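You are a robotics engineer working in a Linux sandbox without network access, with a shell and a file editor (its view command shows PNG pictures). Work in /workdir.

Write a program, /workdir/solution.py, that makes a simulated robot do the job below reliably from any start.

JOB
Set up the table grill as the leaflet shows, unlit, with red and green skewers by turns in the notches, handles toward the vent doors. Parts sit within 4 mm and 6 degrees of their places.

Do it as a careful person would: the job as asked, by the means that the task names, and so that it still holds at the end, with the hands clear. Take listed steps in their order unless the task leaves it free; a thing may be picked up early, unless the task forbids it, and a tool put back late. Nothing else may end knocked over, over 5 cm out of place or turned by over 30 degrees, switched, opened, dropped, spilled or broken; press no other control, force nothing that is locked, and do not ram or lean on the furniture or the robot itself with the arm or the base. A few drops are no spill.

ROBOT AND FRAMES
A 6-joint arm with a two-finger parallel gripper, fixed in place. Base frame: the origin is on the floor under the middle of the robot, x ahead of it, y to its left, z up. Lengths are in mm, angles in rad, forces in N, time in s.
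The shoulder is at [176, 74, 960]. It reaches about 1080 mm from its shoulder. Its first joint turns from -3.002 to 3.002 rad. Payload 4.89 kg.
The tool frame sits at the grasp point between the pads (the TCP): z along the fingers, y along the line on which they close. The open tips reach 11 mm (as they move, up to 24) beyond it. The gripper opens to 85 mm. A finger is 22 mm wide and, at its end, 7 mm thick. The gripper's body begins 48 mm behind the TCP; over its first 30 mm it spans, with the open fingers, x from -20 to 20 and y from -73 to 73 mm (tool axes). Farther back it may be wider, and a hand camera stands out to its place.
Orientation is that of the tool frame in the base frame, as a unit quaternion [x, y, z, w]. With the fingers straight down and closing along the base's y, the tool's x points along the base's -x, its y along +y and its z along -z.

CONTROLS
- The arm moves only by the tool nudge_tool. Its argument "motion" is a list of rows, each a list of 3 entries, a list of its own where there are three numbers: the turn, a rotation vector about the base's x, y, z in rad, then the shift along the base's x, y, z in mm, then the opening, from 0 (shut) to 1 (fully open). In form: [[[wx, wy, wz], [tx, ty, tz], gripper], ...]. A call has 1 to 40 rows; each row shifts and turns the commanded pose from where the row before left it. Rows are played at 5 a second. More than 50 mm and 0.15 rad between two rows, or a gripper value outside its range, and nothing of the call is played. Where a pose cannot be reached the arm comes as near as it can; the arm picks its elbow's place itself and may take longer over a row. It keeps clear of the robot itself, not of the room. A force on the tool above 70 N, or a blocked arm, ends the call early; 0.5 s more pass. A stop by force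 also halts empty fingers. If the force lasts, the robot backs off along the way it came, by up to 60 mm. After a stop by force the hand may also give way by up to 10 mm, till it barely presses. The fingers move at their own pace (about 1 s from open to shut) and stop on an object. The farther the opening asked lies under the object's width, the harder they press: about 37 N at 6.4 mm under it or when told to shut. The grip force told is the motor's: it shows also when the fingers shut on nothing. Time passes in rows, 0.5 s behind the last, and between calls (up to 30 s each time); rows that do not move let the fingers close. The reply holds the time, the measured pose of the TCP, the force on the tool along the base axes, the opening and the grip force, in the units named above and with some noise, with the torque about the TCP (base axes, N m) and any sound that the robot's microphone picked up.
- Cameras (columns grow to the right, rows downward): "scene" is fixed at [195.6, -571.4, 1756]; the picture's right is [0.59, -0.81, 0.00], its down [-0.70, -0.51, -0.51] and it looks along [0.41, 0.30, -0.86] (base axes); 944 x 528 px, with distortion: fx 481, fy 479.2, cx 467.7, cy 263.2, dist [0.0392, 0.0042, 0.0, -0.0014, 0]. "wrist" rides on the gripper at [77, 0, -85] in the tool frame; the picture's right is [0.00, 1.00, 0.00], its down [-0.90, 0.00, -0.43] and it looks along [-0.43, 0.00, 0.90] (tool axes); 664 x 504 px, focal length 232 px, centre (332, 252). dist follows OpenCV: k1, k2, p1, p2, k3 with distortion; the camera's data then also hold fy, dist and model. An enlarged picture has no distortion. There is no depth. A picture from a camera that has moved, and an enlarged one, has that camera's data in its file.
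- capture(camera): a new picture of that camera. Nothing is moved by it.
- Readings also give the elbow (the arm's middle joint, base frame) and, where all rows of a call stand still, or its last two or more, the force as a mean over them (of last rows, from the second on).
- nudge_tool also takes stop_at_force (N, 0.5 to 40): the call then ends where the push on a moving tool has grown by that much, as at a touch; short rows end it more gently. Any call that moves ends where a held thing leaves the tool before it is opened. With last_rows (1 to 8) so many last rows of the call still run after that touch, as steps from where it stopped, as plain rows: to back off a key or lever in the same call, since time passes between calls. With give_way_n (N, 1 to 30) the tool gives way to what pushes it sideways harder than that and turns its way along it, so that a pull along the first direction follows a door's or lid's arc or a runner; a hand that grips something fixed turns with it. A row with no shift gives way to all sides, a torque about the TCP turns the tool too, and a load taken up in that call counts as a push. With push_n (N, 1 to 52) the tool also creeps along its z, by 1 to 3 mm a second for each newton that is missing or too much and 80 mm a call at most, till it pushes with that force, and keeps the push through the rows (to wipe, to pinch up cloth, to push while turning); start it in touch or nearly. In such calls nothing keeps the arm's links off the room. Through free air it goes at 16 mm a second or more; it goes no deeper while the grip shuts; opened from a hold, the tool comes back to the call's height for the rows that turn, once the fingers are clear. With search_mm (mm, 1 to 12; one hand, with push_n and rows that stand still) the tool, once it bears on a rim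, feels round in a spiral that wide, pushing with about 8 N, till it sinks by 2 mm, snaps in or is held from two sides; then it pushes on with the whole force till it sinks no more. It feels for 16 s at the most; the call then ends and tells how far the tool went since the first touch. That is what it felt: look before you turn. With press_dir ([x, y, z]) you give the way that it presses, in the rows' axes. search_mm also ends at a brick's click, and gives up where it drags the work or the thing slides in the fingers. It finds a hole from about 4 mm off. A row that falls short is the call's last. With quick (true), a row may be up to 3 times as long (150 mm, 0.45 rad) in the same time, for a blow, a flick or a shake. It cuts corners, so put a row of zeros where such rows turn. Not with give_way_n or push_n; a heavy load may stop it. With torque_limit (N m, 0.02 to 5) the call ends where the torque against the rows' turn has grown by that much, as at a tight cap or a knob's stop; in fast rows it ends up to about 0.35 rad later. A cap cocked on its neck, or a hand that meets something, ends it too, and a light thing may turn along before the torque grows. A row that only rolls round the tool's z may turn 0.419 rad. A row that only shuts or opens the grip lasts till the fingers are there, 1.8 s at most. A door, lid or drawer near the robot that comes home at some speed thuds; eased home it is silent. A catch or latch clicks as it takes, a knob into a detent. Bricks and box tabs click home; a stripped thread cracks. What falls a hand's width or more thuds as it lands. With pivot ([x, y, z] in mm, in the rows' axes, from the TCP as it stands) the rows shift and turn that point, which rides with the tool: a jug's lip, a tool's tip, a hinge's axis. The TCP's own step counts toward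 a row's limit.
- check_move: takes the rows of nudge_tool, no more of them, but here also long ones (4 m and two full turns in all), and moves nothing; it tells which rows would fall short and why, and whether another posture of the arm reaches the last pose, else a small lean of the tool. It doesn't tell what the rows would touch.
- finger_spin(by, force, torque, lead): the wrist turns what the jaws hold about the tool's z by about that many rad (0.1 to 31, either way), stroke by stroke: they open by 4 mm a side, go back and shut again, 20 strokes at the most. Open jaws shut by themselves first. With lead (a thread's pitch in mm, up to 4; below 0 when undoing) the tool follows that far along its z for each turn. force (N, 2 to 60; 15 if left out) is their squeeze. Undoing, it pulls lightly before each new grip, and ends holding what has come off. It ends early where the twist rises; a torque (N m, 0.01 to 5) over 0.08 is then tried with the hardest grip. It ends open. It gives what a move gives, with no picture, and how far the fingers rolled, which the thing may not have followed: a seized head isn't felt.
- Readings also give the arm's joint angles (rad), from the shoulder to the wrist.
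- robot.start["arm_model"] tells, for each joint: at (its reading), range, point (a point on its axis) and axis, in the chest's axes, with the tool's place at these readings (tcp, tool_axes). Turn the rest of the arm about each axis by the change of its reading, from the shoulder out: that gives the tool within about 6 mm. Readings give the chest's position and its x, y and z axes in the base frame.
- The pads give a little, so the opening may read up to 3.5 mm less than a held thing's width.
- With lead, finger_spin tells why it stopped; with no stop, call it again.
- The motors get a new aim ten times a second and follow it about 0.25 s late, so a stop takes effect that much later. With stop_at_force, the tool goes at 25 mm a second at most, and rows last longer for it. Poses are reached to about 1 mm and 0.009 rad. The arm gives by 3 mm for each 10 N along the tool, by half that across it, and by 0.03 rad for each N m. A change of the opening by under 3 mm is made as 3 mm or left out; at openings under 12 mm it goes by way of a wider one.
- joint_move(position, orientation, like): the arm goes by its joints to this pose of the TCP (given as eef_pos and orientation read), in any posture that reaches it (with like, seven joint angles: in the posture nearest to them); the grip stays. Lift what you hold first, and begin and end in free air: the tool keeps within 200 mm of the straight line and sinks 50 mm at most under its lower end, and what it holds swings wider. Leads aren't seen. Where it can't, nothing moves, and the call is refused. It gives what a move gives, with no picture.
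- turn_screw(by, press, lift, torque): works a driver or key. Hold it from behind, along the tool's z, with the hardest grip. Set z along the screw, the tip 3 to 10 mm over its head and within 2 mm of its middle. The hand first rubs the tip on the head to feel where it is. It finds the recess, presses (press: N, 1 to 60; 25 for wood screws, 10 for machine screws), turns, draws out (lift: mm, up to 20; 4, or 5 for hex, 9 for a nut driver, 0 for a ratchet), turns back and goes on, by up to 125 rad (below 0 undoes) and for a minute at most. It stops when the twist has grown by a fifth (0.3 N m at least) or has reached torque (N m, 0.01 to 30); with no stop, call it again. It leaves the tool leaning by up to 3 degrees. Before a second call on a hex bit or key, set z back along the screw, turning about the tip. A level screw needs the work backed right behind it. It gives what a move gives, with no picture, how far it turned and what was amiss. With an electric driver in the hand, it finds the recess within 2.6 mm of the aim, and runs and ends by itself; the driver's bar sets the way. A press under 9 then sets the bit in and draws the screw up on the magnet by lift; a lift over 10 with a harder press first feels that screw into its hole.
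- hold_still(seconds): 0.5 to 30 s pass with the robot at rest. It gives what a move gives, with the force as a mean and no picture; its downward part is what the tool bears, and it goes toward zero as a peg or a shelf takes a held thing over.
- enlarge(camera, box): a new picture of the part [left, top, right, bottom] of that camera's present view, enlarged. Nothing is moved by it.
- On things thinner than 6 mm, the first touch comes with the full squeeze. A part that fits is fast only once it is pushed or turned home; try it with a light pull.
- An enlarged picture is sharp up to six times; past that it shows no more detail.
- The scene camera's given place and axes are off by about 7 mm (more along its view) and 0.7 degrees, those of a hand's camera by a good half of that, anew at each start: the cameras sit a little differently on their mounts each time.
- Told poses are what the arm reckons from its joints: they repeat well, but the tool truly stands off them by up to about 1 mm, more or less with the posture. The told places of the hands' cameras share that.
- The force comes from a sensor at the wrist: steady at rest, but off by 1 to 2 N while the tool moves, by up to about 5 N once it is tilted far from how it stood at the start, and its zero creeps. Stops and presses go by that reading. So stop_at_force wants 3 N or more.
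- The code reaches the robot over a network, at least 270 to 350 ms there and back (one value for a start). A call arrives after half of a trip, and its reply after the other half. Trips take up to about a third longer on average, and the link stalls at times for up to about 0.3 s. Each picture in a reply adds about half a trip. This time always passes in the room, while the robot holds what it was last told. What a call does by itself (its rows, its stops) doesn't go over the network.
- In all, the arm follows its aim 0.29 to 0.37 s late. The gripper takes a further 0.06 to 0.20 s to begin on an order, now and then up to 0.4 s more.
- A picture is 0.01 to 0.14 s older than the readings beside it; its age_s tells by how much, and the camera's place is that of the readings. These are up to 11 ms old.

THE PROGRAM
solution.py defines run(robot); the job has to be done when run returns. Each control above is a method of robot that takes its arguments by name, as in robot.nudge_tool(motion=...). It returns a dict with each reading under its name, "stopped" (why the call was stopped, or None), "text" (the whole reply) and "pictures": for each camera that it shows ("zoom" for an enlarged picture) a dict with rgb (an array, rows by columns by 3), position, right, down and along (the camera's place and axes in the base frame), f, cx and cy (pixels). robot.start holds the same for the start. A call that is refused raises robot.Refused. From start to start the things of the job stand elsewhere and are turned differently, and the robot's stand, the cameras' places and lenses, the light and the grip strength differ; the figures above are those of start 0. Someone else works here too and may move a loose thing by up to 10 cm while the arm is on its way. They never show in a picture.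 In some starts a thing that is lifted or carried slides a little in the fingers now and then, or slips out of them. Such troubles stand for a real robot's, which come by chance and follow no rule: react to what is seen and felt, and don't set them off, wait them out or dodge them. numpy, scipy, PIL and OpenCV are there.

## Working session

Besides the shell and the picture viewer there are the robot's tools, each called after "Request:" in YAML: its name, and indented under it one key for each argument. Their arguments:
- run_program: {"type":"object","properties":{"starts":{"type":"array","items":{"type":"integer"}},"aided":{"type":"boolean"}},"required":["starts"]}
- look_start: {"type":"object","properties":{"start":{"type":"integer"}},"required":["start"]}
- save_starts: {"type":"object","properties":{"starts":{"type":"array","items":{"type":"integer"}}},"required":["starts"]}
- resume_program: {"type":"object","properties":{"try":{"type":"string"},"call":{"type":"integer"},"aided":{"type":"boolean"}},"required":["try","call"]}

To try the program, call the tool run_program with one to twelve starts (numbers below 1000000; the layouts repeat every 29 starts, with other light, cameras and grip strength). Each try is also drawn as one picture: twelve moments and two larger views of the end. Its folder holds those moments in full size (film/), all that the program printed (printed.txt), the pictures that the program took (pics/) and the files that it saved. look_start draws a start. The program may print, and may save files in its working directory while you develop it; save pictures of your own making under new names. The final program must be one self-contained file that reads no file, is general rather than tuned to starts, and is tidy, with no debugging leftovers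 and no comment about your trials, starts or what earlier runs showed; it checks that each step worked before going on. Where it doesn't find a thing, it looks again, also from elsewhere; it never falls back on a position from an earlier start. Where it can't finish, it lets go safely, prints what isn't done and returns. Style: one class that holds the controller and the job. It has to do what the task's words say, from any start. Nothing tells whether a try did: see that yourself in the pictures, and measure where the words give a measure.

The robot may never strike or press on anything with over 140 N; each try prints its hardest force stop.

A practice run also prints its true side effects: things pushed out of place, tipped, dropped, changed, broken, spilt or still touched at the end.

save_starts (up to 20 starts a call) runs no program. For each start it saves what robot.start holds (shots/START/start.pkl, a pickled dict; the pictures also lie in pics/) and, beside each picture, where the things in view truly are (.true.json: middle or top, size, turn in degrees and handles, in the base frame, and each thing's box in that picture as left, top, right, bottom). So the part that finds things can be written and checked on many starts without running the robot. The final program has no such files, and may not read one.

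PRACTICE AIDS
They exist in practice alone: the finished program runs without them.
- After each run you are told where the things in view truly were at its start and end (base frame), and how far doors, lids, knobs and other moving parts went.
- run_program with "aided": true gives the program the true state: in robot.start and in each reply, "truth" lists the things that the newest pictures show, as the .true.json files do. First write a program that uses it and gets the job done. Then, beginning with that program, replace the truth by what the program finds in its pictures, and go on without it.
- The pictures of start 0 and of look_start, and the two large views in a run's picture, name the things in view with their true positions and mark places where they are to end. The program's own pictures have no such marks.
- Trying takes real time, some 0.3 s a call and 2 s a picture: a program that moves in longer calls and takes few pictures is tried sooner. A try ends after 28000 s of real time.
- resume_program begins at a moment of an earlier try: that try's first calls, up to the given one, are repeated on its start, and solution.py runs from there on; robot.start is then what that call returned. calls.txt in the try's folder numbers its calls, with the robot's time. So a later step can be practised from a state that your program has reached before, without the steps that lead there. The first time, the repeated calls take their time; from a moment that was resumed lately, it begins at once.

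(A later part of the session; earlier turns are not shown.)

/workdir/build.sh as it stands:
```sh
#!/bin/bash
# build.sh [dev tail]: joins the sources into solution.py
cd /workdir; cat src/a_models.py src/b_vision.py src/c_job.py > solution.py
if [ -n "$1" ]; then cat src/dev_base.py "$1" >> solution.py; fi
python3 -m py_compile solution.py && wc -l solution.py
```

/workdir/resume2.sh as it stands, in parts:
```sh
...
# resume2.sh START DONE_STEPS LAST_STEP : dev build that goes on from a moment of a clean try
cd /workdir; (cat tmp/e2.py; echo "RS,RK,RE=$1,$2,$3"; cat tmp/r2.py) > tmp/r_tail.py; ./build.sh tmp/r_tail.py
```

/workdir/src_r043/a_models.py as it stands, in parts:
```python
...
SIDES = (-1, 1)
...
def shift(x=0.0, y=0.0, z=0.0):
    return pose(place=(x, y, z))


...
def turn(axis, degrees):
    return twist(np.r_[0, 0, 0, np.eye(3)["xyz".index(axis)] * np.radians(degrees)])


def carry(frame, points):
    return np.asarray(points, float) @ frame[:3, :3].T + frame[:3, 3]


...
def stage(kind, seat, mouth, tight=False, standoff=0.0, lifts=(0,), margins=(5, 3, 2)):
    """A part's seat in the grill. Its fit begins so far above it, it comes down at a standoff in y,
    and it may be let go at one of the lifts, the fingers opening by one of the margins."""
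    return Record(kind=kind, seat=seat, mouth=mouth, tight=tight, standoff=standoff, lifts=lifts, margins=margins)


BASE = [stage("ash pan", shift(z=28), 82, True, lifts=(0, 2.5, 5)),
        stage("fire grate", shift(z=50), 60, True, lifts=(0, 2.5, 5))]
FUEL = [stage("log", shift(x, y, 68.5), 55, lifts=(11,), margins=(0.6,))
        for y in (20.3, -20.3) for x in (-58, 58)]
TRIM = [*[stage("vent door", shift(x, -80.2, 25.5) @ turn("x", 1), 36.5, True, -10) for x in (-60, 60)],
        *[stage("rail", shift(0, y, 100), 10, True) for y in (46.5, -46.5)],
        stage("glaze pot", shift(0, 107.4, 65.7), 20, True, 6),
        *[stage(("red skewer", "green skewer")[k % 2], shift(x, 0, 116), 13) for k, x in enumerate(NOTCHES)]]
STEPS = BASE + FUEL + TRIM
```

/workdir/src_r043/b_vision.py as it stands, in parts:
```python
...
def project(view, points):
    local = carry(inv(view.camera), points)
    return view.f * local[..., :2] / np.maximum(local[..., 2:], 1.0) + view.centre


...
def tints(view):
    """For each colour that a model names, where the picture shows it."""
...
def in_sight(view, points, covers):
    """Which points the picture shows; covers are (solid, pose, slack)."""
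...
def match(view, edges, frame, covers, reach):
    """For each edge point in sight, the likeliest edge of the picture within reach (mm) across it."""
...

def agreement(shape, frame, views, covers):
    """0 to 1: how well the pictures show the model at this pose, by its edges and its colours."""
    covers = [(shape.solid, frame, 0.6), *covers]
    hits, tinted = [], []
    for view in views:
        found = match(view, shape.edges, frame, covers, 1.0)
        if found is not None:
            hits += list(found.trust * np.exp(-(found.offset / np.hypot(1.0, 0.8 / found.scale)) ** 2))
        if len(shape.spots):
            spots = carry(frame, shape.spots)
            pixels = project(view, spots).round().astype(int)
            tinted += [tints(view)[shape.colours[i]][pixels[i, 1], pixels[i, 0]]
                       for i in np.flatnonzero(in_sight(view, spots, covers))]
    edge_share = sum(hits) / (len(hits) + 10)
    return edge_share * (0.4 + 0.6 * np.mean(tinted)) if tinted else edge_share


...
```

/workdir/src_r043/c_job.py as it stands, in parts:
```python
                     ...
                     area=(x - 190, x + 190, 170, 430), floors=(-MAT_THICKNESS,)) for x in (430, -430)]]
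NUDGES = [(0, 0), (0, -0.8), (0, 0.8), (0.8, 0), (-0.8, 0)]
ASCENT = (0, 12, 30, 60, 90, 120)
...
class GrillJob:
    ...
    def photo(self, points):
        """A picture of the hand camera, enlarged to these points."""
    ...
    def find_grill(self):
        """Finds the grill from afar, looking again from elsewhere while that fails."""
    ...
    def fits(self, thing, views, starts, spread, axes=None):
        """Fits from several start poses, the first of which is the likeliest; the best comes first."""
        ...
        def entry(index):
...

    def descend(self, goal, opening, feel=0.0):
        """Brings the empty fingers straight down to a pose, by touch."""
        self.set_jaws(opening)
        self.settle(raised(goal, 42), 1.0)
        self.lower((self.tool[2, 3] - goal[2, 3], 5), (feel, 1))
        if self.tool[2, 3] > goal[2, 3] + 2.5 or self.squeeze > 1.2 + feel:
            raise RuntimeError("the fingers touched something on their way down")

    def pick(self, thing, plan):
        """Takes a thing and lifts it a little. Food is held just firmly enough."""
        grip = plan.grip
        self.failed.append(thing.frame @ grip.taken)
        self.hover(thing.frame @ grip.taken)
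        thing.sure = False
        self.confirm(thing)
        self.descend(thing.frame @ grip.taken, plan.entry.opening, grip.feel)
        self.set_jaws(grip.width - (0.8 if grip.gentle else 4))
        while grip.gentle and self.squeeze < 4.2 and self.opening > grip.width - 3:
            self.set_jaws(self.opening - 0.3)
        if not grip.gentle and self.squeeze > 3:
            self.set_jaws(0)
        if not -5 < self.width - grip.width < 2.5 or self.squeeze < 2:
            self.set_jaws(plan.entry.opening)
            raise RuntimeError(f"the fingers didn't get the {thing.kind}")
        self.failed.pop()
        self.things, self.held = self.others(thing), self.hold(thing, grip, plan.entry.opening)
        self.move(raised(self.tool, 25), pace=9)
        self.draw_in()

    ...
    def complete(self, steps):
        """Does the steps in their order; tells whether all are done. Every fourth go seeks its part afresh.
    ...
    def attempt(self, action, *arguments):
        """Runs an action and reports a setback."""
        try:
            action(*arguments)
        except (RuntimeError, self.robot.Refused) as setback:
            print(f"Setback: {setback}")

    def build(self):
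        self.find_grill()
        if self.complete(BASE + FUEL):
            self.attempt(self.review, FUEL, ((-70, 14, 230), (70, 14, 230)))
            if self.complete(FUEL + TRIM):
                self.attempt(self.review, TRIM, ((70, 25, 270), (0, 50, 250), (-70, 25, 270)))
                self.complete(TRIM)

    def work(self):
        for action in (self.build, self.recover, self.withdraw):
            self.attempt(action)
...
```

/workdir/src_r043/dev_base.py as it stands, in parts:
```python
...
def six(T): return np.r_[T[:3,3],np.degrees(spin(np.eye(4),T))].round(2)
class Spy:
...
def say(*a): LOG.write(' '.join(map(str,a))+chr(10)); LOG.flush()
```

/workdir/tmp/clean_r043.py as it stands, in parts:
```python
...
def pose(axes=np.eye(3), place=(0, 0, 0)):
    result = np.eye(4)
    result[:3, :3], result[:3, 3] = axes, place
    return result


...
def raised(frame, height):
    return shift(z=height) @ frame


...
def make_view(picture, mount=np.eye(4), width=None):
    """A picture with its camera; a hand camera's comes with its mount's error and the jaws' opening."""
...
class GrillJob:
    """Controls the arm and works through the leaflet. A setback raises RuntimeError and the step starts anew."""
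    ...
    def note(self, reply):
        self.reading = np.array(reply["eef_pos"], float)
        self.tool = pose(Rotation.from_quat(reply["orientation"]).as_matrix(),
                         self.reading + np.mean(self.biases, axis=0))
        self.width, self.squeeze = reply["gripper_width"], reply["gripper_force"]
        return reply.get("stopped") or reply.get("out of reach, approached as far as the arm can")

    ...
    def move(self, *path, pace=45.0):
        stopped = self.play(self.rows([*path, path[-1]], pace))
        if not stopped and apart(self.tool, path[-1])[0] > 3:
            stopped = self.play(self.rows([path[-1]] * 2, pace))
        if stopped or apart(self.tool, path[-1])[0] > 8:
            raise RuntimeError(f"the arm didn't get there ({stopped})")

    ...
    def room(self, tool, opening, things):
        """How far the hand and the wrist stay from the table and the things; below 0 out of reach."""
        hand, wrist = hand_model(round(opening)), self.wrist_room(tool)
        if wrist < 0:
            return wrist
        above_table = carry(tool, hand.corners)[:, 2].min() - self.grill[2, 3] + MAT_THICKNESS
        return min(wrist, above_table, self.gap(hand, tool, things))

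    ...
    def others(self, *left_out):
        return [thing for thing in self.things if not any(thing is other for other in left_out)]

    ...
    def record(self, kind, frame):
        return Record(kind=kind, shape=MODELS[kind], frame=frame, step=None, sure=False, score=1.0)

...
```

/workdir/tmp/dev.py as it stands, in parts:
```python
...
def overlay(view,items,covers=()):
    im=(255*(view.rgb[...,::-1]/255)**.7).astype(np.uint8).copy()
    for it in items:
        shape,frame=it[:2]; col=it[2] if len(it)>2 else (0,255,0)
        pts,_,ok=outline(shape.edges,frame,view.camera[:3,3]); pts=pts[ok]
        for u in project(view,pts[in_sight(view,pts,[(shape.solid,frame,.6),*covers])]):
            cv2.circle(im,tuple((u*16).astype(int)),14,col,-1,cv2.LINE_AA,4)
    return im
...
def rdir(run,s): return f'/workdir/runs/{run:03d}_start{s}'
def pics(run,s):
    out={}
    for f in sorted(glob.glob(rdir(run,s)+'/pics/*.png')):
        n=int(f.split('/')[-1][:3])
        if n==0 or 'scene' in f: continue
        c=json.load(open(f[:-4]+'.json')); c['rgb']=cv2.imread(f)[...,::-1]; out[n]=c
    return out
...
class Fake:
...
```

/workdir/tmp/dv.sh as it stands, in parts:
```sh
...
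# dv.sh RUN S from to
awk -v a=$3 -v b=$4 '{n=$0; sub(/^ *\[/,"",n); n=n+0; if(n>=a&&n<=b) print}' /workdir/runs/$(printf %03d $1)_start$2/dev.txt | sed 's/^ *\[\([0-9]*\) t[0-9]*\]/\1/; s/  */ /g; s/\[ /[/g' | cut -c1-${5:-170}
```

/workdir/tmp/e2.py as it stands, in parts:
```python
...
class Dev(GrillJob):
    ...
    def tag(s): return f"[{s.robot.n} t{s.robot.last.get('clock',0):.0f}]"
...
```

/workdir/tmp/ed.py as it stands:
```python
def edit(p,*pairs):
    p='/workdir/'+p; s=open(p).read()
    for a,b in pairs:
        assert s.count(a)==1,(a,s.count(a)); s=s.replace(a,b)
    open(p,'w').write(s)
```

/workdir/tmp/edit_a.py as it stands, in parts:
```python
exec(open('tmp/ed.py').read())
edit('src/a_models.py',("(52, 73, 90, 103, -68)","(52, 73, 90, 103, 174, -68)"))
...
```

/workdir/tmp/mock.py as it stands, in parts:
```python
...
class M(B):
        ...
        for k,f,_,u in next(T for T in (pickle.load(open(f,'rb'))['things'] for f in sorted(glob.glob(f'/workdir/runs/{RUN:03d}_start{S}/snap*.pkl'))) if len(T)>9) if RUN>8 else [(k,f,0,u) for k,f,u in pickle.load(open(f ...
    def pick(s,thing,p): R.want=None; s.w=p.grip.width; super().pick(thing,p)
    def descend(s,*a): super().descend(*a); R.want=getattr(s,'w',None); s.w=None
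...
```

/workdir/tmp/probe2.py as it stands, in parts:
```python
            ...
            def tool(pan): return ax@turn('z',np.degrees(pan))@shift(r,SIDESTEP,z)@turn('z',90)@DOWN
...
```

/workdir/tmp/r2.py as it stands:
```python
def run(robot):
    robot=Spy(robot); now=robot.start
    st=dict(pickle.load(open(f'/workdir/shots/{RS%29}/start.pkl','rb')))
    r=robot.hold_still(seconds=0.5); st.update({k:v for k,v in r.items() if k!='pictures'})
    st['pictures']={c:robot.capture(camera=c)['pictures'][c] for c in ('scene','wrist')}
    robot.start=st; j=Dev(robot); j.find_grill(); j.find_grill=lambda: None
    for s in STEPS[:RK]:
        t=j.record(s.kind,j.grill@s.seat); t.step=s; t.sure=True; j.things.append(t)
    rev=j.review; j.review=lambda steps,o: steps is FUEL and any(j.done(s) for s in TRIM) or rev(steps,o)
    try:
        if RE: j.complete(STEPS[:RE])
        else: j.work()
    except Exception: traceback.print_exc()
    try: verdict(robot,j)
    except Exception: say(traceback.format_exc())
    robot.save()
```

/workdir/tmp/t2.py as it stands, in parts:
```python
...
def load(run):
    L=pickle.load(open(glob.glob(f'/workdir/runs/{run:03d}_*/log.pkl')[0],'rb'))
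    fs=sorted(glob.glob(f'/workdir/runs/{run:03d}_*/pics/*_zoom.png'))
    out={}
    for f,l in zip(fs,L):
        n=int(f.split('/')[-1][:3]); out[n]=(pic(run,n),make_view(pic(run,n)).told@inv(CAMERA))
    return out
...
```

```bash
cd /workdir; cat > tmp/e.py <<'EOF'
exec(open('tmp/ed.py').read())
edit('src/b_vision.py',
('''def agreement(shape, frame, views, covers):
    """0 to 1: how well the pictures show the model at this pose, by its edges and its colours."""
    covers = [(shape.solid, frame, 0.6), *covers]
    hits, tinted = [], []
    for view in views:
        found = match(view, shape.edges, frame, covers, 1.0)
        if found is not None:
            hits += list(found.trust * np.exp(-(found.offset / np.hypot(1.0, 0.8 / found.scale)) ** 2))
        if len(shape.spots):
            spots = carry(frame, shape.spots)
            pixels = project(view, spots).round().astype(int)
            tinted += [tints(view)[shape.colours[i]][pixels[i, 1], pixels[i, 0]]
                       for i in np.flatnonzero(in_sight(view, spots, covers))]
    edge_share = sum(hits) / (len(hits) + 10)
    return edge_share * (0.4 + 0.6 * np.mean(tinted)) if tinted else edge_share
''','''def evidence(shape, frame, views, covers):
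    """0 to 1 for each edge point, and for each coloured spot, in sight: whether the pictures show it."""
    covers = [(shape.solid, frame, 0.6), *covers]
    hits, tinted = [], []
    for view in views:
        found = match(view, shape.edges, frame, covers, 1.0)
        if found is not None:
            hits += list(found.trust * np.exp(-(found.offset / np.hypot(1.0, 0.8 / found.scale)) ** 2))
        if len(shape.spots):
            spots = carry(frame, shape.spots)
            pixels = project(view, spots).round().astype(int)
            tinted += [tints(view)[shape.colours[i]][pixels[i, 1], pixels[i, 0]]
                       for i in np.flatnonzero(in_sight(view, spots, covers))]
    return np.array(hits, float), np.array(tinted, float)


def agreement(shape, frame, views, covers):
    """0 to 1: how well the pictures show the model at this pose, by its edges and its colours."""
    hits, tinted = evidence(shape, frame, views, covers)
    return hits.sum() / (len(hits) + 10) * (0.4 + 0.6 * tinted.mean() if len(tinted) else 1)
'''))
edit('src/c_job.py',
('''    def descend(self, goal, opening, feel=0.0):''','''    def recheck(self, thing):
        """Checks, with the fingers round a thing, that no place along its length suits the picture clearly better."""
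        def support(mm):
            hits, tinted = evidence(thing.shape, fit.frame @ shift(*mm * axis), [view], covers)
            return (hits - 0.35).sum() + 2 * (tinted - 0.35).sum()

        view = self.photo(carry(thing.frame, thing.shape.corners))
        fit = self.fits(thing, [view], [thing.frame], (1.5, 1.5, 0.5, 0.5, 0.5, 1.5))[0]
        axis, covers = np.eye(3)[thing.shape.half.argmax()], self.covers(thing)
        self.gain = max((support(side * mm), side * mm) for side in SIDES for mm in range(6, 110, 2)), support(0), fit
        if self.gain[0][0] > support(0) + 600:
            raise RuntimeError(f"the {thing.kind} has moved")

    def descend(self, goal, opening, feel=0.0):'''),
('''plan.entry.opening, grip.feel)
''','''plan.entry.opening, grip.feel)
        self.recheck(thing)
'''),
('''        self.find_grill()
        if self.complete(BASE + FUEL):
            self.attempt(self.review, FUEL, ((-70, 14, 230), (70, 14, 230)))
            if self.complete(FUEL + TRIM):
                self.attempt(self.review, TRIM, ((70, 25, 270), (0, 50, 250), (-70, 25, 270)))
                self.complete(TRIM)
''','''        self.find_grill()
        for steps, checked, outlooks in ((BASE + FUEL, FUEL, FROM_ABOVE), (FITTINGS, FITTINGS, FROM_AROUND),
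                                         (FOOD, FITTINGS + FOOD, FROM_AROUND)):
            if not self.complete(steps):
                return
            self.attempt(self.review, checked, outlooks)
            if not self.complete(checked):
                return
'''),
('''NUDGES =''','''FROM_ABOVE = ((-70, 14, 230), (70, 14, 230))
FROM_AROUND = ((70, 25, 270), (0, 50, 250), (-70, 25, 270))
NUDGES ='''))
edit('src/a_models.py',
('''TRIM = [*[stage("vent door", shift(x, -80.2, 25.5) @ turn("x", 1), 36.5, True, -10) for x in (-60, 60)],
        *[stage("rail", shift(0, y, 100), 10, True) for y in (46.5, -46.5)],
        stage("glaze pot", shift(0, 107.4, 65.7), 20, True, 6),
''','''FITTINGS = [*[stage("vent door", shift(x, -80.2, 25.5) @ turn("x", 1), 36.5, True, -10) for x in (-60, 60)],
            *[stage("rail", shift(0, y, 100), 10, True) for y in (46.5, -46.5)]]
FOOD = [stage("glaze pot", shift(0, 107.4, 65.7), 20, True, 6),
'''),('STEPS = BASE + FUEL + TRIM','STEPS = BASE + FUEL + FITTINGS + FOOD'))
edit('tmp/e2.py',('''    def pick(s,thing,p):''','''    def recheck(s,thing):
        try: super().recheck(thing)
        finally:
            (g,d),g0,f=s.gain; say(s.tag(),' RECHECK',thing.kind,'own',round(g0,1),'rival',round(g,1),d,'score',round(f.score,2),six(inv(thing.frame)@f.frame)[:3])
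            pickle.dump(dict(n=s.robot.n,grill=s.grill,mount=s.mount,biases=s.biases,opening=s.opening,width=s.width,me=[t is thing for t in s.things].index(True),things=[(t.kind,t.frame,next((i for i,q in enumerate(STEPS) if q is t.step),None),t.sure) for t in s.things]),open(f'rc{s.robot.n:04d}.pkl','wb'))
    def pick(s,thing,p):'''))
edit('tmp/r2.py',('for s in TRIM','for s in FITTINGS+FOOD'))
EOF
python3 tmp/e.py; grep -n TRIM src/*.py tmp/mock.py tmp/e2.py tmp/r*.py | grep -v r_tail; ./build.sh tmp/e2.py; OMP_NUM_THREADS=1 timeout 550 python3 tmp/mock.py 16 0 | tail -5
```

```text
tmp/r1.py:8:    j.review=lambda steps,o: steps is FUEL and any(j.done(s) for s in TRIM) or rev(steps,o)
1835 solution.py
0 done 17 sim 842 cpu 39
```

Request:
run_program:
  starts: [1633,1502,1748,1859]
  aided: true

```text
start 1633: the program ran to its end; ended at 1263 s after 645 calls; force stops 0; side effects: none; picture: runs/044_start1633/film.png
truly, at the start (base frame, mm): table grill middle [721.0, -410.0, 803.0], turned -135.0 degrees; ash pan middle [1024.0, -92.0, 759.0], turned -1.0 degrees; fire grate middle [891.0, -240.0, 759.0], turned -45.0 degrees; glaze pot middle [781.0, -132.0, 774.0], turned -30.0 degrees; charcoal log middle [467.0, -438.0, 761.0], turned -151.0 degrees; charcoal log middle [421.0, -484.0, 761.0], turned -151.0 degrees; charcoal log middle [376.0, -529.0, 761.0], turned -151.0 degrees; charcoal log middle [331.0, -574.0, 761.0], turned -151.0 degrees; vent door middle [902.0, 48.0, 750.0], turned -93.0 degrees; vent door middle [811.0, -38.0, 753.0], turned -14.0 degrees; notched rail middle [585.0, -274.0, 759.0], turned -135.0 degrees; notched rail middle [613.0, -302.0, 759.0], turned -135.0 degrees; tuna skewer middle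 [606.0, -542.0, 758.0], turned -135.0 degrees; leek skewer middle [504.0, -644.0, 758.0], turned -135.0 degrees; tuna skewer middle [572.0, -576.0, 758.0], turned -135.0 degrees; leek skewer middle [470.0, -678.0, 758.0], turned -135.0 degrees
truly, at the end (base frame, mm): table grill middle [721.0, -410.0, 803.0], turned -135.0 degrees; ash pan middle [703.0, -393.0, 787.0], turned -135.0 degrees; fire grate middle [704.0, -392.0, 809.0], turned -135.0 degrees; glaze pot middle [780.0, -468.0, 840.0], turned 12.0 degrees; charcoal log middle [759.0, -366.0, 816.0], turned 122.0 degrees; charcoal log middle [677.0, -449.0, 816.0], turned 122.0 degrees; charcoal log middle [731.0, -337.0, 816.0], turned 122.0 degrees; charcoal log middle [648.0, -419.0, 816.0], turned 122.0 degrees; vent door middle [682.0, -286.0, 800.0], turned -135.0 degrees; vent door middle [597.0, -371.0, 801.0], turned -135.0 degrees; notched rail middle [671.0, -360.0, 859.0], turned -135.0 degrees; notched rail middle [736.0, -425.0, 859.0], turned -135.0 degrees; tuna skewer middle [648.0, -418.0, 864.0], turned -135.0 degrees; leek skewer middle [728.0, -336.0, 864.0], turned -135.0 degrees; tuna skewer middle [755.0, -310.0, 864.0], turned -135.0 degrees; leek skewer middle [675.0, -391.0, 864.0], turned -135.0 degrees

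start 1502: the program ran to its end; ended at 1133 s after 622 calls; force stops 0; side effects: none; picture: runs/044_start1502/film.png
truly, at the start (base frame, mm): table grill middle [758.0, 121.0, 803.0], turned -88.0 degrees; ash pan middle [796.0, 535.0, 759.0], turned 174.0 degrees; fire grate middle [751.0, 361.0, 759.0], turned 2.0 degrees; glaze pot middle [563.0, 338.0, 774.0], turned 5.0 degrees; charcoal log middle [604.0, -83.0, 761.0], turned -124.0 degrees; charcoal log middle [606.0, -147.0, 761.0], turned -124.0 degrees; charcoal log middle [608.0, -211.0, 761.0], turned -124.0 degrees; charcoal log middle [610.0, -275.0, 761.0], turned -124.0 degrees; vent door middle [567.0, 501.0, 775.0], turned -88.0 degrees; vent door middle [569.0, 411.0, 775.0], turned -88.0 degrees; notched rail middle [565.0, 116.0, 759.0], turned -88.0 degrees; notched rail middle [605.0, 117.0, 759.0], turned -88.0 degrees; tuna skewer middle [775.0, -53.0, 758.0], turned -88.0 degrees; leek skewer middle [780.0, -197.0, 758.0], turned -88.0 degrees; tuna skewer middle [777.0, -101.0, 758.0], turned -88.0 degrees; leek skewer middle [781.0, -245.0, 758.0], turned -88.0 degrees
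truly, at the end (base frame, mm): table grill middle [758.0, 121.0, 803.0], turned -88.0 degrees; ash pan middle [734.0, 121.0, 787.0], turned 92.0 degrees; fire grate middle [734.0, 121.0, 809.0], turned -89.0 degrees; glaze pot middle [841.0, 123.0, 840.0], turned -23.0 degrees; charcoal log middle [752.0, 179.0, 816.0], turned 170.0 degrees; charcoal log middle [755.0, 62.0, 816.0], turned 170.0 degrees; charcoal log middle [712.0, 178.0, 816.0], turned 170.0 degrees; charcoal log middle [715.0, 62.0, 816.0], turned 170.0 degrees; vent door middle [645.0, 57.0, 800.0], turned -88.0 degrees; vent door middle [641.0, 178.0, 800.0], turned -88.0 degrees; notched rail middle [686.0, 119.0, 859.0], turned -88.0 degrees; notched rail middle [779.0, 122.0, 859.0], turned -88.0 degrees; tuna skewer middle [712.0, 63.0, 864.0], turned -88.0 degrees; leek skewer middle [710.0, 177.0, 864.0], turned -88.0 degrees; tuna skewer middle [708.0, 215.0, 864.0], turned -88.0 degrees; leek skewer middle [712.0, 101.0, 864.0], turned -88.0 degrees

start 1748: the program ran to its end; ended at 1221 s after 637 calls; force stops 0; side effects: none; picture: runs/044_start1748/film.png
truly, at the start (base frame, mm): table grill middle [410.0, 650.0, 803.0], turned -45.0 degrees; ash pan middle [147.0, 981.0, 759.0], turned 59.0 degrees; fire grate middle [240.0, 820.0, 759.0], turned 45.0 degrees; glaze pot middle [147.0, 642.0, 774.0], turned -54.0 degrees; charcoal log middle [438.0, 396.0, 761.0], turned -94.0 degrees; charcoal log middle [484.0, 351.0, 761.0], turned -94.0 degrees; charcoal log middle [529.0, 305.0, 761.0], turned -94.0 degrees; charcoal log middle [574.0, 260.0, 761.0], turned -94.0 degrees; vent door middle [-39.0, 866.0, 745.0], turned 27.0 degrees;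 vent door middle [-5.0, 754.0, 751.0], turned 73.0 degrees; notched rail middle [274.0, 514.0, 759.0], turned -45.0 degrees; notched rail middle [302.0, 542.0, 759.0], turned -45.0 degrees; tuna skewer middle [542.0, 535.0, 758.0], turned -45.0 degrees; leek skewer middle [644.0, 433.0, 758.0], turned -45.0 degrees; tuna skewer middle [576.0, 501.0, 758.0], turned -45.0 degrees; leek skewer middle [678.0, 399.0, 758.0], turned -45.0 degrees
truly, at the end (base frame, mm): table grill middle [410.0, 650.0, 803.0], turned -45.0 degrees; ash pan middle [393.0, 632.0, 787.0], turned -45.0 degrees; fire grate middle [393.0, 633.0, 809.0], turned -45.0 degrees; glaze pot middle [469.0, 709.0, 840.0], turned -70.0 degrees; charcoal log middle [365.0, 689.0, 816.0], turned -130.0 degrees; charcoal log middle [448.0, 606.0, 816.0], turned -130.0 degrees; charcoal log middle [337.0, 659.0, 816.0], turned -130.0 degrees; charcoal log middle [419.0, 577.0, 816.0], turned -130.0 degrees; vent door middle [286.0, 611.0, 800.0], turned -45.0 degrees; vent door middle [371.0, 527.0, 801.0], turned -45.0 degrees; notched rail middle [359.0, 600.0, 859.0], turned -45.0 degrees; notched rail middle [425.0, 665.0, 859.0], turned -45.0 degrees; tuna skewer middle [418.0, 578.0, 864.0], turned -45.0 degrees; leek skewer middle [337.0, 658.0, 864.0], turned -45.0 degrees; tuna skewer middle [309.0, 684.0, 864.0], turned -45.0 degrees; leek skewer middle [390.0, 604.0, 864.0], turned -45.0 degrees

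start 1859: the program ran to its end; ended at 1174 s after 613 calls; force stops 0; side effects: none; picture: runs/044_start1859/film.png
truly, at the start (base frame, mm): table grill middle [580.0, -339.0, 803.0], turned -135.0 degrees; ash pan middle [922.0, -66.0, 759.0], turned -117.0 degrees; fire grate middle [750.0, -170.0, 759.0], turned -45.0 degrees; glaze pot middle [608.0, -78.0, 774.0], turned -135.0 degrees; charcoal log middle [325.0, -368.0, 761.0], turned -174.0 degrees; charcoal log middle [280.0, -413.0, 761.0], turned -174.0 degrees; charcoal log middle [235.0, -458.0, 761.0], turned -174.0 degrees; charcoal log middle [190.0, -503.0, 761.0], turned -174.0 degrees; vent door middle [724.0, 61.0, 775.0], turned -135.0 degrees; vent door middle [661.0, -3.0, 775.0], turned -135.0 degrees; notched rail middle [443.0, -203.0, 759.0], turned -135.0 degrees; notched rail middle [472.0, -231.0, 759.0], turned -135.0 degrees; tuna skewer middle [465.0, -471.0, 758.0], turned -135.0 degrees; leek skewer middle [363.0, -573.0, 758.0], turned -135.0 degrees; tuna skewer middle [431.0, -505.0, 758.0], turned -135.0 degrees; leek skewer middle [329.0, -607.0, 758.0], turned -135.0 degrees
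truly, at the end (base frame, mm): table grill middle [580.0, -339.0, 803.0], turned -135.0 degrees; ash pan middle [562.0, -322.0, 787.0], turned -135.0 degrees; fire grate middle [562.0, -321.0, 809.0], turned -135.0 degrees; glaze pot middle [638.0, -398.0, 840.0], turned -144.0 degrees; charcoal log middle [618.0, -295.0, 816.0], turned 160.0 degrees; charcoal log middle [535.0, -377.0, 816.0], turned 160.0 degrees; charcoal log middle [589.0, -266.0, 816.0], turned 160.0 degrees; charcoal log middle [507.0, -348.0, 816.0], turned 160.0 degrees; vent door middle [455.0, -300.0, 801.0], turned -135.0 degrees; vent door middle [540.0, -215.0, 801.0], turned -135.0 degrees; notched rail middle [529.0, -289.0, 859.0], turned -135.0 degrees; notched rail middle [595.0, -354.0, 859.0], turned -135.0 degrees; tuna skewer middle [507.0, -348.0, 864.0], turned -135.0 degrees; leek skewer middle [587.0, -266.0, 864.0], turned -135.0 degrees; tuna skewer middle [613.0, -239.0, 864.0], turned -135.0 degrees; leek skewer middle [533.0, -320.0, 864.0], turned -135.0 degrees
```

```bash
cd /workdir; for s in 1633 1502 1748 1859; do echo == $s; grep 'RECHECK\|SETB\|VERD' runs/044_start$s/dev.txt | sed 's/RECHECK //; s/np.float64//g' | cut -c1-230; done
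```

```text
== 1633
[40 t96]  ash pan own 54.0 rival 34.1 8 score 0.82 [ 0.28 -0.23  0.62]
[65 t143]  ash pan own 60.0 rival 35.7 20 score 0.82 [-0.21  0.02  0.25]
[92 t194]  fire grate own 88.8 rival 38.2 -14 score 0.58 [ 0.11 -0.13  0.15]
[118 t241]  log own 50.6 rival 31.1 12 score 0.67 [-0.62  0.16  0.01]
[147 t293]  log own 48.0 rival 31.8 8 score 0.65 [-0.87  0.34  0.19]
[174 t344]  log own 49.8 rival 31.4 12 score 0.67 [-0.83  0.14  0.02]
[200 t393]  log own 51.3 rival 33.5 12 score 0.68 [-0.73  0.17 -0.09]
[243 t489]  vent door own 35.4 rival 12.0 -6 score 0.48 [ 0.13  0.09 -0.03]
[269 t545]  vent door own 67.4 rival 5.9 -12 score 0.73 [ 0.04 -0.9  -0.05]
[299 t611]  vent door own 84.9 rival 25.0 12 score 0.85 [0.17 0.04 0.05]
[326 t676]  vent door own 69.3 rival 8.0 -6 score 0.72 [-0.29  0.62 -0.31]
[352 t731]  vent door own 62.9 rival 4.8 -12 score 0.62 [ 0.17 -0.74  0.08]
[382 t788]  rail own 69.3 rival 69.1 38 score 0.75 [ 0.28  0.16 -0.08]
[409 t835]  rail own 77.4 rival 71.4 38 score 0.8 [-0.24  0.27 -0.13]
[441 t892]  glaze pot own 31.0 rival 7.3 -10 score 0.51 [0.41 0.51 0.43]
[474 t948]  red skewer own 47.1 rival 26.4 -6 score 0.79 [-0.11 -0.2   0.47]
[500 t992]  green skewer own 36.8 rival 26.4 6 score 0.6 [-0.   -0.28  0.25]
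[525 t1034]  red skewer own 46.5 rival 25.3 6 score 0.78 [-0.4  -0.03  0.45]
[550 t1076]  green skewer own 38.7 rival 27.5 6 score 0.62 [ 0.37 -0.27  0.45]
[595 t1173]  red skewer own 46.2 rival 30.7 6 score 0.78 [ 0.43  0.45 -0.31]
[618 t1212]  green skewer own 40.0 rival 27.4 -6 score 0.64 [-0.14 -0.21  0.3 ]
VERDICT ash 1.0 | fir 0.8 | log 1.1 | log 2.0 | log 1.0 | log 0.5 | ven 0.7 | ven 0.9 | rai 0.2 | rai 1.0 | gla 0.8 | red 0.5 | gre 0.8 | red ? | gre 0.6 | red 0.7 | gre ?
== 1502
[40 t94]  ash pan own 60.4 rival 34.4 -22 score 0.83 [0.35 0.28 0.08]
[65 t138]  fire grate own 82.4 rival 33.3 -44 score 0.56 [-0.1   0.17  0.05]
[94 t185]  log own 52.3 rival 33.3 8 score 0.69 [-0.22 -0.12  0.08]
[121 t232]  log own 52.1 rival 33.3 8 score 0.69 [-0.26 -0.07  0.15]
[146 t276]  log own 49.0 rival 31.2 8 score 0.66 [-0.38 -0.24  0.15]
[173 t323]  log own 50.6 rival 33.2 8 score 0.67 [-0.71 -0.31  0.08]
[237 t454]  vent door own 33.9 rival 8.5 6 score 0.71 [ 0.3  -0.17  0.24]
[274 t517]  vent door own 34.4 rival 8.5 -6 score 0.73 [-0.12  0.17  0.02]
[306 t572]  rail own 65.6 rival 62.7 38 score 0.8 [0.33 0.21 0.02]
[333 t614]  rail own 68.1 rival 69.7 38 score 0.82 [ 0.39 -0.14  0.12]
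[371 t679]  glaze pot own 38.8 rival 14.4 -10 score 0.59 [ 0.18 -0.06 -0.36]
[401 t728]  red skewer own 33.2 rival 20.5 6 score 0.75 [-0.24 -0.11  0.67]
[424 t766]  green skewer own 29.3 rival 21.3 6 score 0.7 [ 0.13 -0.53 -0.58]
[449 t806]  red skewer own 33.2 rival 20.4 6 score 0.75 [ 0.06 -0.45  0.8 ]
[453 t813]    SETBACK the red skewer slipped out of the fingers
[455 t814]    SETBACK the arm didn't get there (stopped in row 1: the held thing left the tool; the commanded pose is now the measured one)
[484 t886]  red skewer own 32.4 rival 20.4 6 score 0.74 [ 0.2  -0.46  0.64]
[513 t931]  green skewer own 32.0 rival 22.6 6 score 0.74 [ 0.25 -0.4  -0.4 ]
[558 t1026]  red skewer own 36.2 rival 22.6 6 score 0.79 [0.28 1.01 0.97]
[591 t1080]  green skewer own 32.3 rival 22.2 6 score 0.75 [-0.07 -0.78 -0.49]
VERDICT ash 1.4 | fir 1.5 | log 1.2 | log 1.4 | log 1.2 | log 0.7 | ven 0.9 | ven 1.3 | rai 0.2 | rai 0.2 | gla 1.3 | red 0.5 | gre 0.4 | red ? | gre 0.1 | red 1.2 | gre ?
== 1748
[40 t97]  ash pan own 45.6 rival 28.6 6 score 0.78 [0.76 0.3  0.87]
[65 t142]  ash pan own 62.4 rival 37.3 20 score 0.84 [-0.11  0.27  0.22]
[92 t192]  fire grate own 77.5 rival 31.5 -14 score 0.54 [-0.41  0.09 -0.1 ]
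[121 t243]  log own 49.9 rival 34.3 8 score 0.67 [-1.06  0.04 -0.16]
[147 t290]  log own 50.0 rival 32.4 8 score 0.67 [-0.54 -0.22  0.04]
[174 t339]  log own 48.9 rival 32.5 8 score 0.66 [-0.59 -0.19 -0.24]
[199 t385]  log own -37.2 rival 0.0 108 score 0.0 [-0.31  1.27  0.02]
[201 t390]    SETBACK the fingers didn't get the log
[221 t425]  log own 51.5 rival 35.3 6 score 0.68 [-0.88 -0.41 -0.06]
[268 t528]  vent door own 41.9 rival 24.0 6 score 0.6 [-0.1  -0.16  0.05]
[294 t584]  vent door own 70.4 rival 6.6 -6 score 0.78 [ 0.07  0.52 -0.2 ]
[324 t647]  vent door own 57.8 rival 10.1 38 score 0.56 [ 0.23  0.55 -0.51]
[352 t707]  vent door own 68.9 rival 7.9 -6 score 0.8 [ 0.16  0.38 -0.7 ]
[382 t763]  rail own 65.3 rival 65.5 -38 score 0.78 [ 0.08 -0.08 -0.02]
[409 t808]  rail own 70.3 rival 72.9 -38 score 0.83 [-0.31 -0.33  0.03]
[445 t872]  glaze pot own 36.4 rival 12.0 -12 score 0.55 [ 0.36 -0.16  0.45]
[475 t923]  red skewer own 38.3 rival 21.6 6 score 0.78 [-0.04  0.18  0.09]
[498 t963]  green skewer own 35.3 rival 23.9 -6 score 0.74 [-0.09 -0.34 -0.63]
[521 t1002]  red skewer own 36.3 rival 21.7 -6 score 0.76 [-0.4  -0.12  0.09]
[544 t1040]  green skewer own 32.9 rival 24.0 -6 score 0.74 [-0.05 -0.73 -0.4 ]
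[586 t1132]  red skewer own 38.7 rival 24.3 -6 score 0.8 [0.05 1.   1.  ]
[609 t1170]  green skewer own 33.9 rival 24.0 -6 score 0.76 [-0.34  0.2  -0.61]
VERDICT ash 0.6 | fir 1.0 | log 1.8 | log 0.8 | log 0.6 | log 0.6 | ven 0.6 | ven 1.5 | rai 0.4 | rai 0.9 | gla 1.0 | red 1.2 | gre 0.5 | red ? | gre 0.9 | red 1.1 | gre ?
== 1859
[40 t96]  ash pan own 57.6 rival 31.3 20 score 0.8 [-0.28 -1.    0.3 ]
[67 t146]  fire grate own 78.7 rival 35.8 -44 score 0.55 [-0.32 -0.1  -0.3 ]
[107 t214]  log own 51.5 rival 34.2 8 score 0.68 [-0.35  0.13 -0.28]
[133 t262]  log own 49.7 rival 32.8 8 score 0.67 [-0.58  0.07 -0.02]
[158 t307]  log own 47.0 rival 29.6 8 score 0.64 [-0.52  0.12 -0.15]
[183 t355]  log own 48.4 rival 33.1 8 score 0.65 [-0.42 -0.08  0.05]
[245 t490]  vent door own 34.9 rival 9.4 6 score 0.71 [-0.37 -0.61  0.35]
[248 t497]    SETBACK the vent door slipped out of the fingers
[286 t586]  vent door own 36.3 rival 9.8 6 score 0.74 [-0.04 -0.82  0.27]
[324 t652]  vent door own 20.3 rival 4.8 -6 score 0.45 [ 0.19 -2.08  1.11]
[354 t706]  rail own 63.6 rival 62.2 -38 score 0.78 [-0.22 -0.18  0.1 ]
[379 t749]  rail own 72.1 rival 72.4 -38 score 0.85 [-0.02 -0.45 -0.13]
[415 t816]  glaze pot own 24.9 rival 6.0 -6 score 0.42 [ 0.15 -1.05  1.02]
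[445 t867]  red skewer own 34.6 rival 20.9 6 score 0.76 [-0.25 -0.11  0.58]
[471 t911]  green skewer own 30.9 rival 22.4 6 score 0.72 [ 0.06 -0.5  -0.49]
[496 t953]  red skewer own 33.4 rival 20.9 6 score 0.75 [-0.16 -0.32  0.67]
[517 t989]  green skewer own 33.2 rival 23.0 6 score 0.75 [ 0.04 -0.71 -0.41]
[562 t1084]  red skewer own 37.5 rival 22.6 6 score 0.81 [0.1  0.9  0.83]
[587 t1126]  green skewer own 32.4 rival 23.2 6 score 0.75 [ 0.17 -0.39 -0.23]
VERDICT ash 0.4 | fir 0.8 | log 0.9 | log 0.6 | log 0.7 | log 0.7 | ven 0.8 | ven 0.9 | rai 0.5 | rai 0.4 | gla 0.5 | red 1.3 | gre 0.5 | red ? | gre 0.6 | red 1.3 | gre ?
```

```bash
cd /workdir; (cat tmp/e2.py; cat <<'EOF'
def run(robot):
    robot=Spy(robot); d=pickle.load(open('/workdir/runs/044_start1633/rc0409.pkl','rb'))
    st=dict(pickle.load(open('/workdir/shots/9/start.pkl','rb')))
    r=robot.hold_still(seconds=0.5); st.update({k:v for k,v in r.items() if k!='pictures'}); robot.start=st
    j=Dev(robot); j.grill,j.mount,j.biases,j.opening=d['grill'],d['mount'],d['biases'],d['opening']; j.note(r)
    for k,f,s,u in d['things']:
        t=j.record(k,f); t.step=None if s is None else STEPS[s]; j.things.append(t)
    th=j.things[d['me']]; F=th.frame.copy(); T=j.tool.copy(); out=[]
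    for x in (8,15,24,32,38,45,57,76,95,-8,-15,-24,-32,-38,-45,-57,-76,-95):
        S=pose(place=F[:3,0]*x); 
        if j.room(S@T,j.opening,j.others(th))<4: say('skip',x); continue
        j.move(S@T,pace=20); th.frame=S@F; say('offset',x); j.recheck(th); out.append((x,robot.n))
    j.move(raised(j.tool,80))
EOF
) > tmp/x_tail.py; ./build.sh tmp/x_tail.py; sed -n 405,411p runs/044_start1633/calls.txt
```

```text
1848 solution.py
405 827.9 s enlarge
406 830.4 s nudge_tool
407 832.0 s nudge_tool
408 834.8 s nudge_tool
409 835.2 s capture
410 838.5 s nudge_tool
411 840.0 s nudge_tool
```

Request:
resume_program:
  try: "044_start1633"
  call: 409
  aided: true

```text
start 1633: the program ran to its end; ended at 883 s after 38 calls; force stops 0; side effects: none; picture: runs/045_start1633/film.png
truly, at the start (base frame, mm): table grill middle [721.0, -410.0, 803.0], turned -135.0 degrees; ash pan middle [1024.0, -92.0, 759.0], turned -1.0 degrees; fire grate middle [891.0, -240.0, 759.0], turned -45.0 degrees; glaze pot middle [781.0, -132.0, 774.0], turned -30.0 degrees; charcoal log middle [467.0, -438.0, 761.0], turned -151.0 degrees; charcoal log middle [421.0, -484.0, 761.0], turned -151.0 degrees; charcoal log middle [376.0, -529.0, 761.0], turned -151.0 degrees; charcoal log middle [331.0, -574.0, 761.0], turned -151.0 degrees; vent door middle [902.0, 48.0, 750.0], turned -93.0 degrees; vent door middle [811.0, -38.0, 753.0], turned -14.0 degrees; notched rail middle [585.0, -274.0, 759.0], turned -135.0 degrees; notched rail middle [613.0, -302.0, 759.0], turned -135.0 degrees; tuna skewer middle [606.0, -542.0, 758.0], turned -135.0 degrees; leek skewer middle [504.0, -644.0, 758.0], turned -135.0 degrees; tuna skewer middle [572.0, -576.0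, 758.0], turned -135.0 degrees; leek skewer middle [470.0, -678.0, 758.0], turned -135.0 degrees
truly, at the end (base frame, mm): table grill middle [721.0, -410.0, 803.0], turned -135.0 degrees; ash pan middle [703.0, -393.0, 787.0], turned -135.0 degrees; fire grate middle [704.0, -392.0, 809.0], turned -135.0 degrees; glaze pot middle [781.0, -132.0, 774.0], turned -30.0 degrees; charcoal log middle [759.0, -366.0, 816.0], turned 118.0 degrees; charcoal log middle [731.0, -337.0, 816.0], turned 118.0 degrees; vent door middle [682.0, -286.0, 800.0], turned -135.0 degrees; vent door middle [597.0, -371.0, 801.0], turned -135.0 degrees; notched rail middle [585.0, -274.0, 759.0], turned -135.0 degrees; notched rail middle [736.0, -425.0, 859.0], turned -135.0 degrees; leek skewer middle [504.0, -644.0, 758.0], turned -135.0 degrees; tuna skewer middle [572.0, -576.0, 758.0], turned -135.0 degrees; leek skewer middle [470.0, -678.0, 758.0], turned -135.0 degrees; tuna skewer middle [538.0, -610.0, 758.0], turned -135.0 degrees; leek skewer middle [436.0, -712.0, 758.0], turned -135.0 degrees; grey heat board middle [689.0, -378.0, 755.0], turned -135.0 degrees
```

```bash
cd /workdir; grep -v '^$' runs/045_start1633/dev.txt | paste - - | sed 's/RECHECK //' | cut -c1-200; ls runs/045_start1633/pics | grep png | tr '\n' ' '
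```

```text
offset 8	[3 t838]  rail own 56.4 rival 65.8 -8 score 0.68 [ 0.24  0.25 -0.27]
offset 15	[5 t841]  rail own 56.5 rival 69.7 -14 score 0.67 [-1.55  0.25 -0.  ]
offset 24	[7 t843]  rail own 43.9 rival 61.7 -24 score 0.61 [-0.26 -0.17 -0.29]
offset 32	[9 t846]  rail own 48.2 rival 58.7 -36 score 0.65 [ 3.44  0.17 -0.53]
offset 38	[11 t848]  rail own 48.5 rival 59.8 -38 score 0.62 [ 0.02 -0.05 -0.33]
offset 45	[13 t850]  rail own 39.8 rival 52.4 -48 score 0.57 [ 1.55  0.12 -0.07]
offset 57	[15 t853]  rail own 21.4 rival 46.8 -56 score 0.31 [-0.57 -0.21 -0.14]
offset 76	[17 t855]  rail own 23.1 rival 42.4 -74 score 0.48 [-1.81  0.04 -0.2 ]
offset 95	[19 t858]  rail own 10.6 rival 39.4 -100 score 0.4 [ 3.21  0.02 -0.5 ]
offset -8	[21 t861]  rail own 56.2 rival 72.4 6 score 0.7 [ 2.11  0.13 -0.53]
offset -15	[23 t864]  rail own 65.1 rival 76.5 14 score 0.72 [1.24 0.51 0.02]
offset -24	[25 t866]  rail own 66.3 rival 76.6 24 score 0.73 [-0.53  0.25 -0.01]
offset -32	[27 t868]  rail own 63.5 rival 68.0 32 score 0.72 [-0.18  0.15 -0.25]
offset -38	[29 t871]  rail own 70.1 rival 71.8 38 score 0.75 [ 0.12  0.09 -0.11]
offset -45	[31 t873]  rail own 44.9 rival 60.1 44 score 0.62 [ 1.65  0.02 -0.34]
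offset -57	[33 t876]  rail own 36.2 rival 61.5 58 score 0.32 [-0.65  0.04 -0.09]
offset -76	[35 t878]  rail own 51.5 rival 64.2 76 score 0.64 [-0.07  0.22 -0.05]
offset -95	[37 t880]  rail own 27.5 rival 58.8 98 score 0.4 [-2.8   0.24  0.06]
459_wrist.png 462_wrist.png 464_wrist.png 466_wrist.png 468_wrist.png 470_wrist.png 472_wrist.png 474_wrist.png 476_wrist.png 478_wrist.png 480_wrist.png 482_wrist.png 484_wrist.png 486_wrist.png 488_wrist.png 490_wrist.png 493_wrist.png 495_wrist.png 497_wrist.png 
```

```bash
cd /workdir/tmp; cat > t62.py <<'EOF'
exec(open('dev.py').read())
def rc(run,s,n):
    d=pickle.load(open(rdir(run,s)+f'/rc{n:04d}.pkl','rb')); j=GrillJob(Fake(s)); j.grill,j.mount,j.biases,j.width=d['grill'],d['mount'],d['biases'],d['width']
    for k,f,st,u in d['things']: j.things.append(j.record(k,f))
    return j,j.things[d['me']]
if __name__=='__main__':
    P=pics(45,1633); ns=sorted(P)[1:]; ims=[]
    for k in (4,12,13):
        j,th=rc(45,1633,3+2*k); v=make_view(P[ns[k]],j.mount,j.width); im=overlay(v,[(th.shape,th.frame)]); 
        ims+=[np.vstack([cv2.resize(x[250:490,212:452],None,fx=2.2,fy=2.2,interpolation=cv2.INTER_CUBIC) for x in (im,overlay(v,[]))])]
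    cv2.imwrite('m.png',np.hstack(ims))
EOF
OMP_NUM_THREADS=1 python3 t62.py
```

```text
(no output)
```

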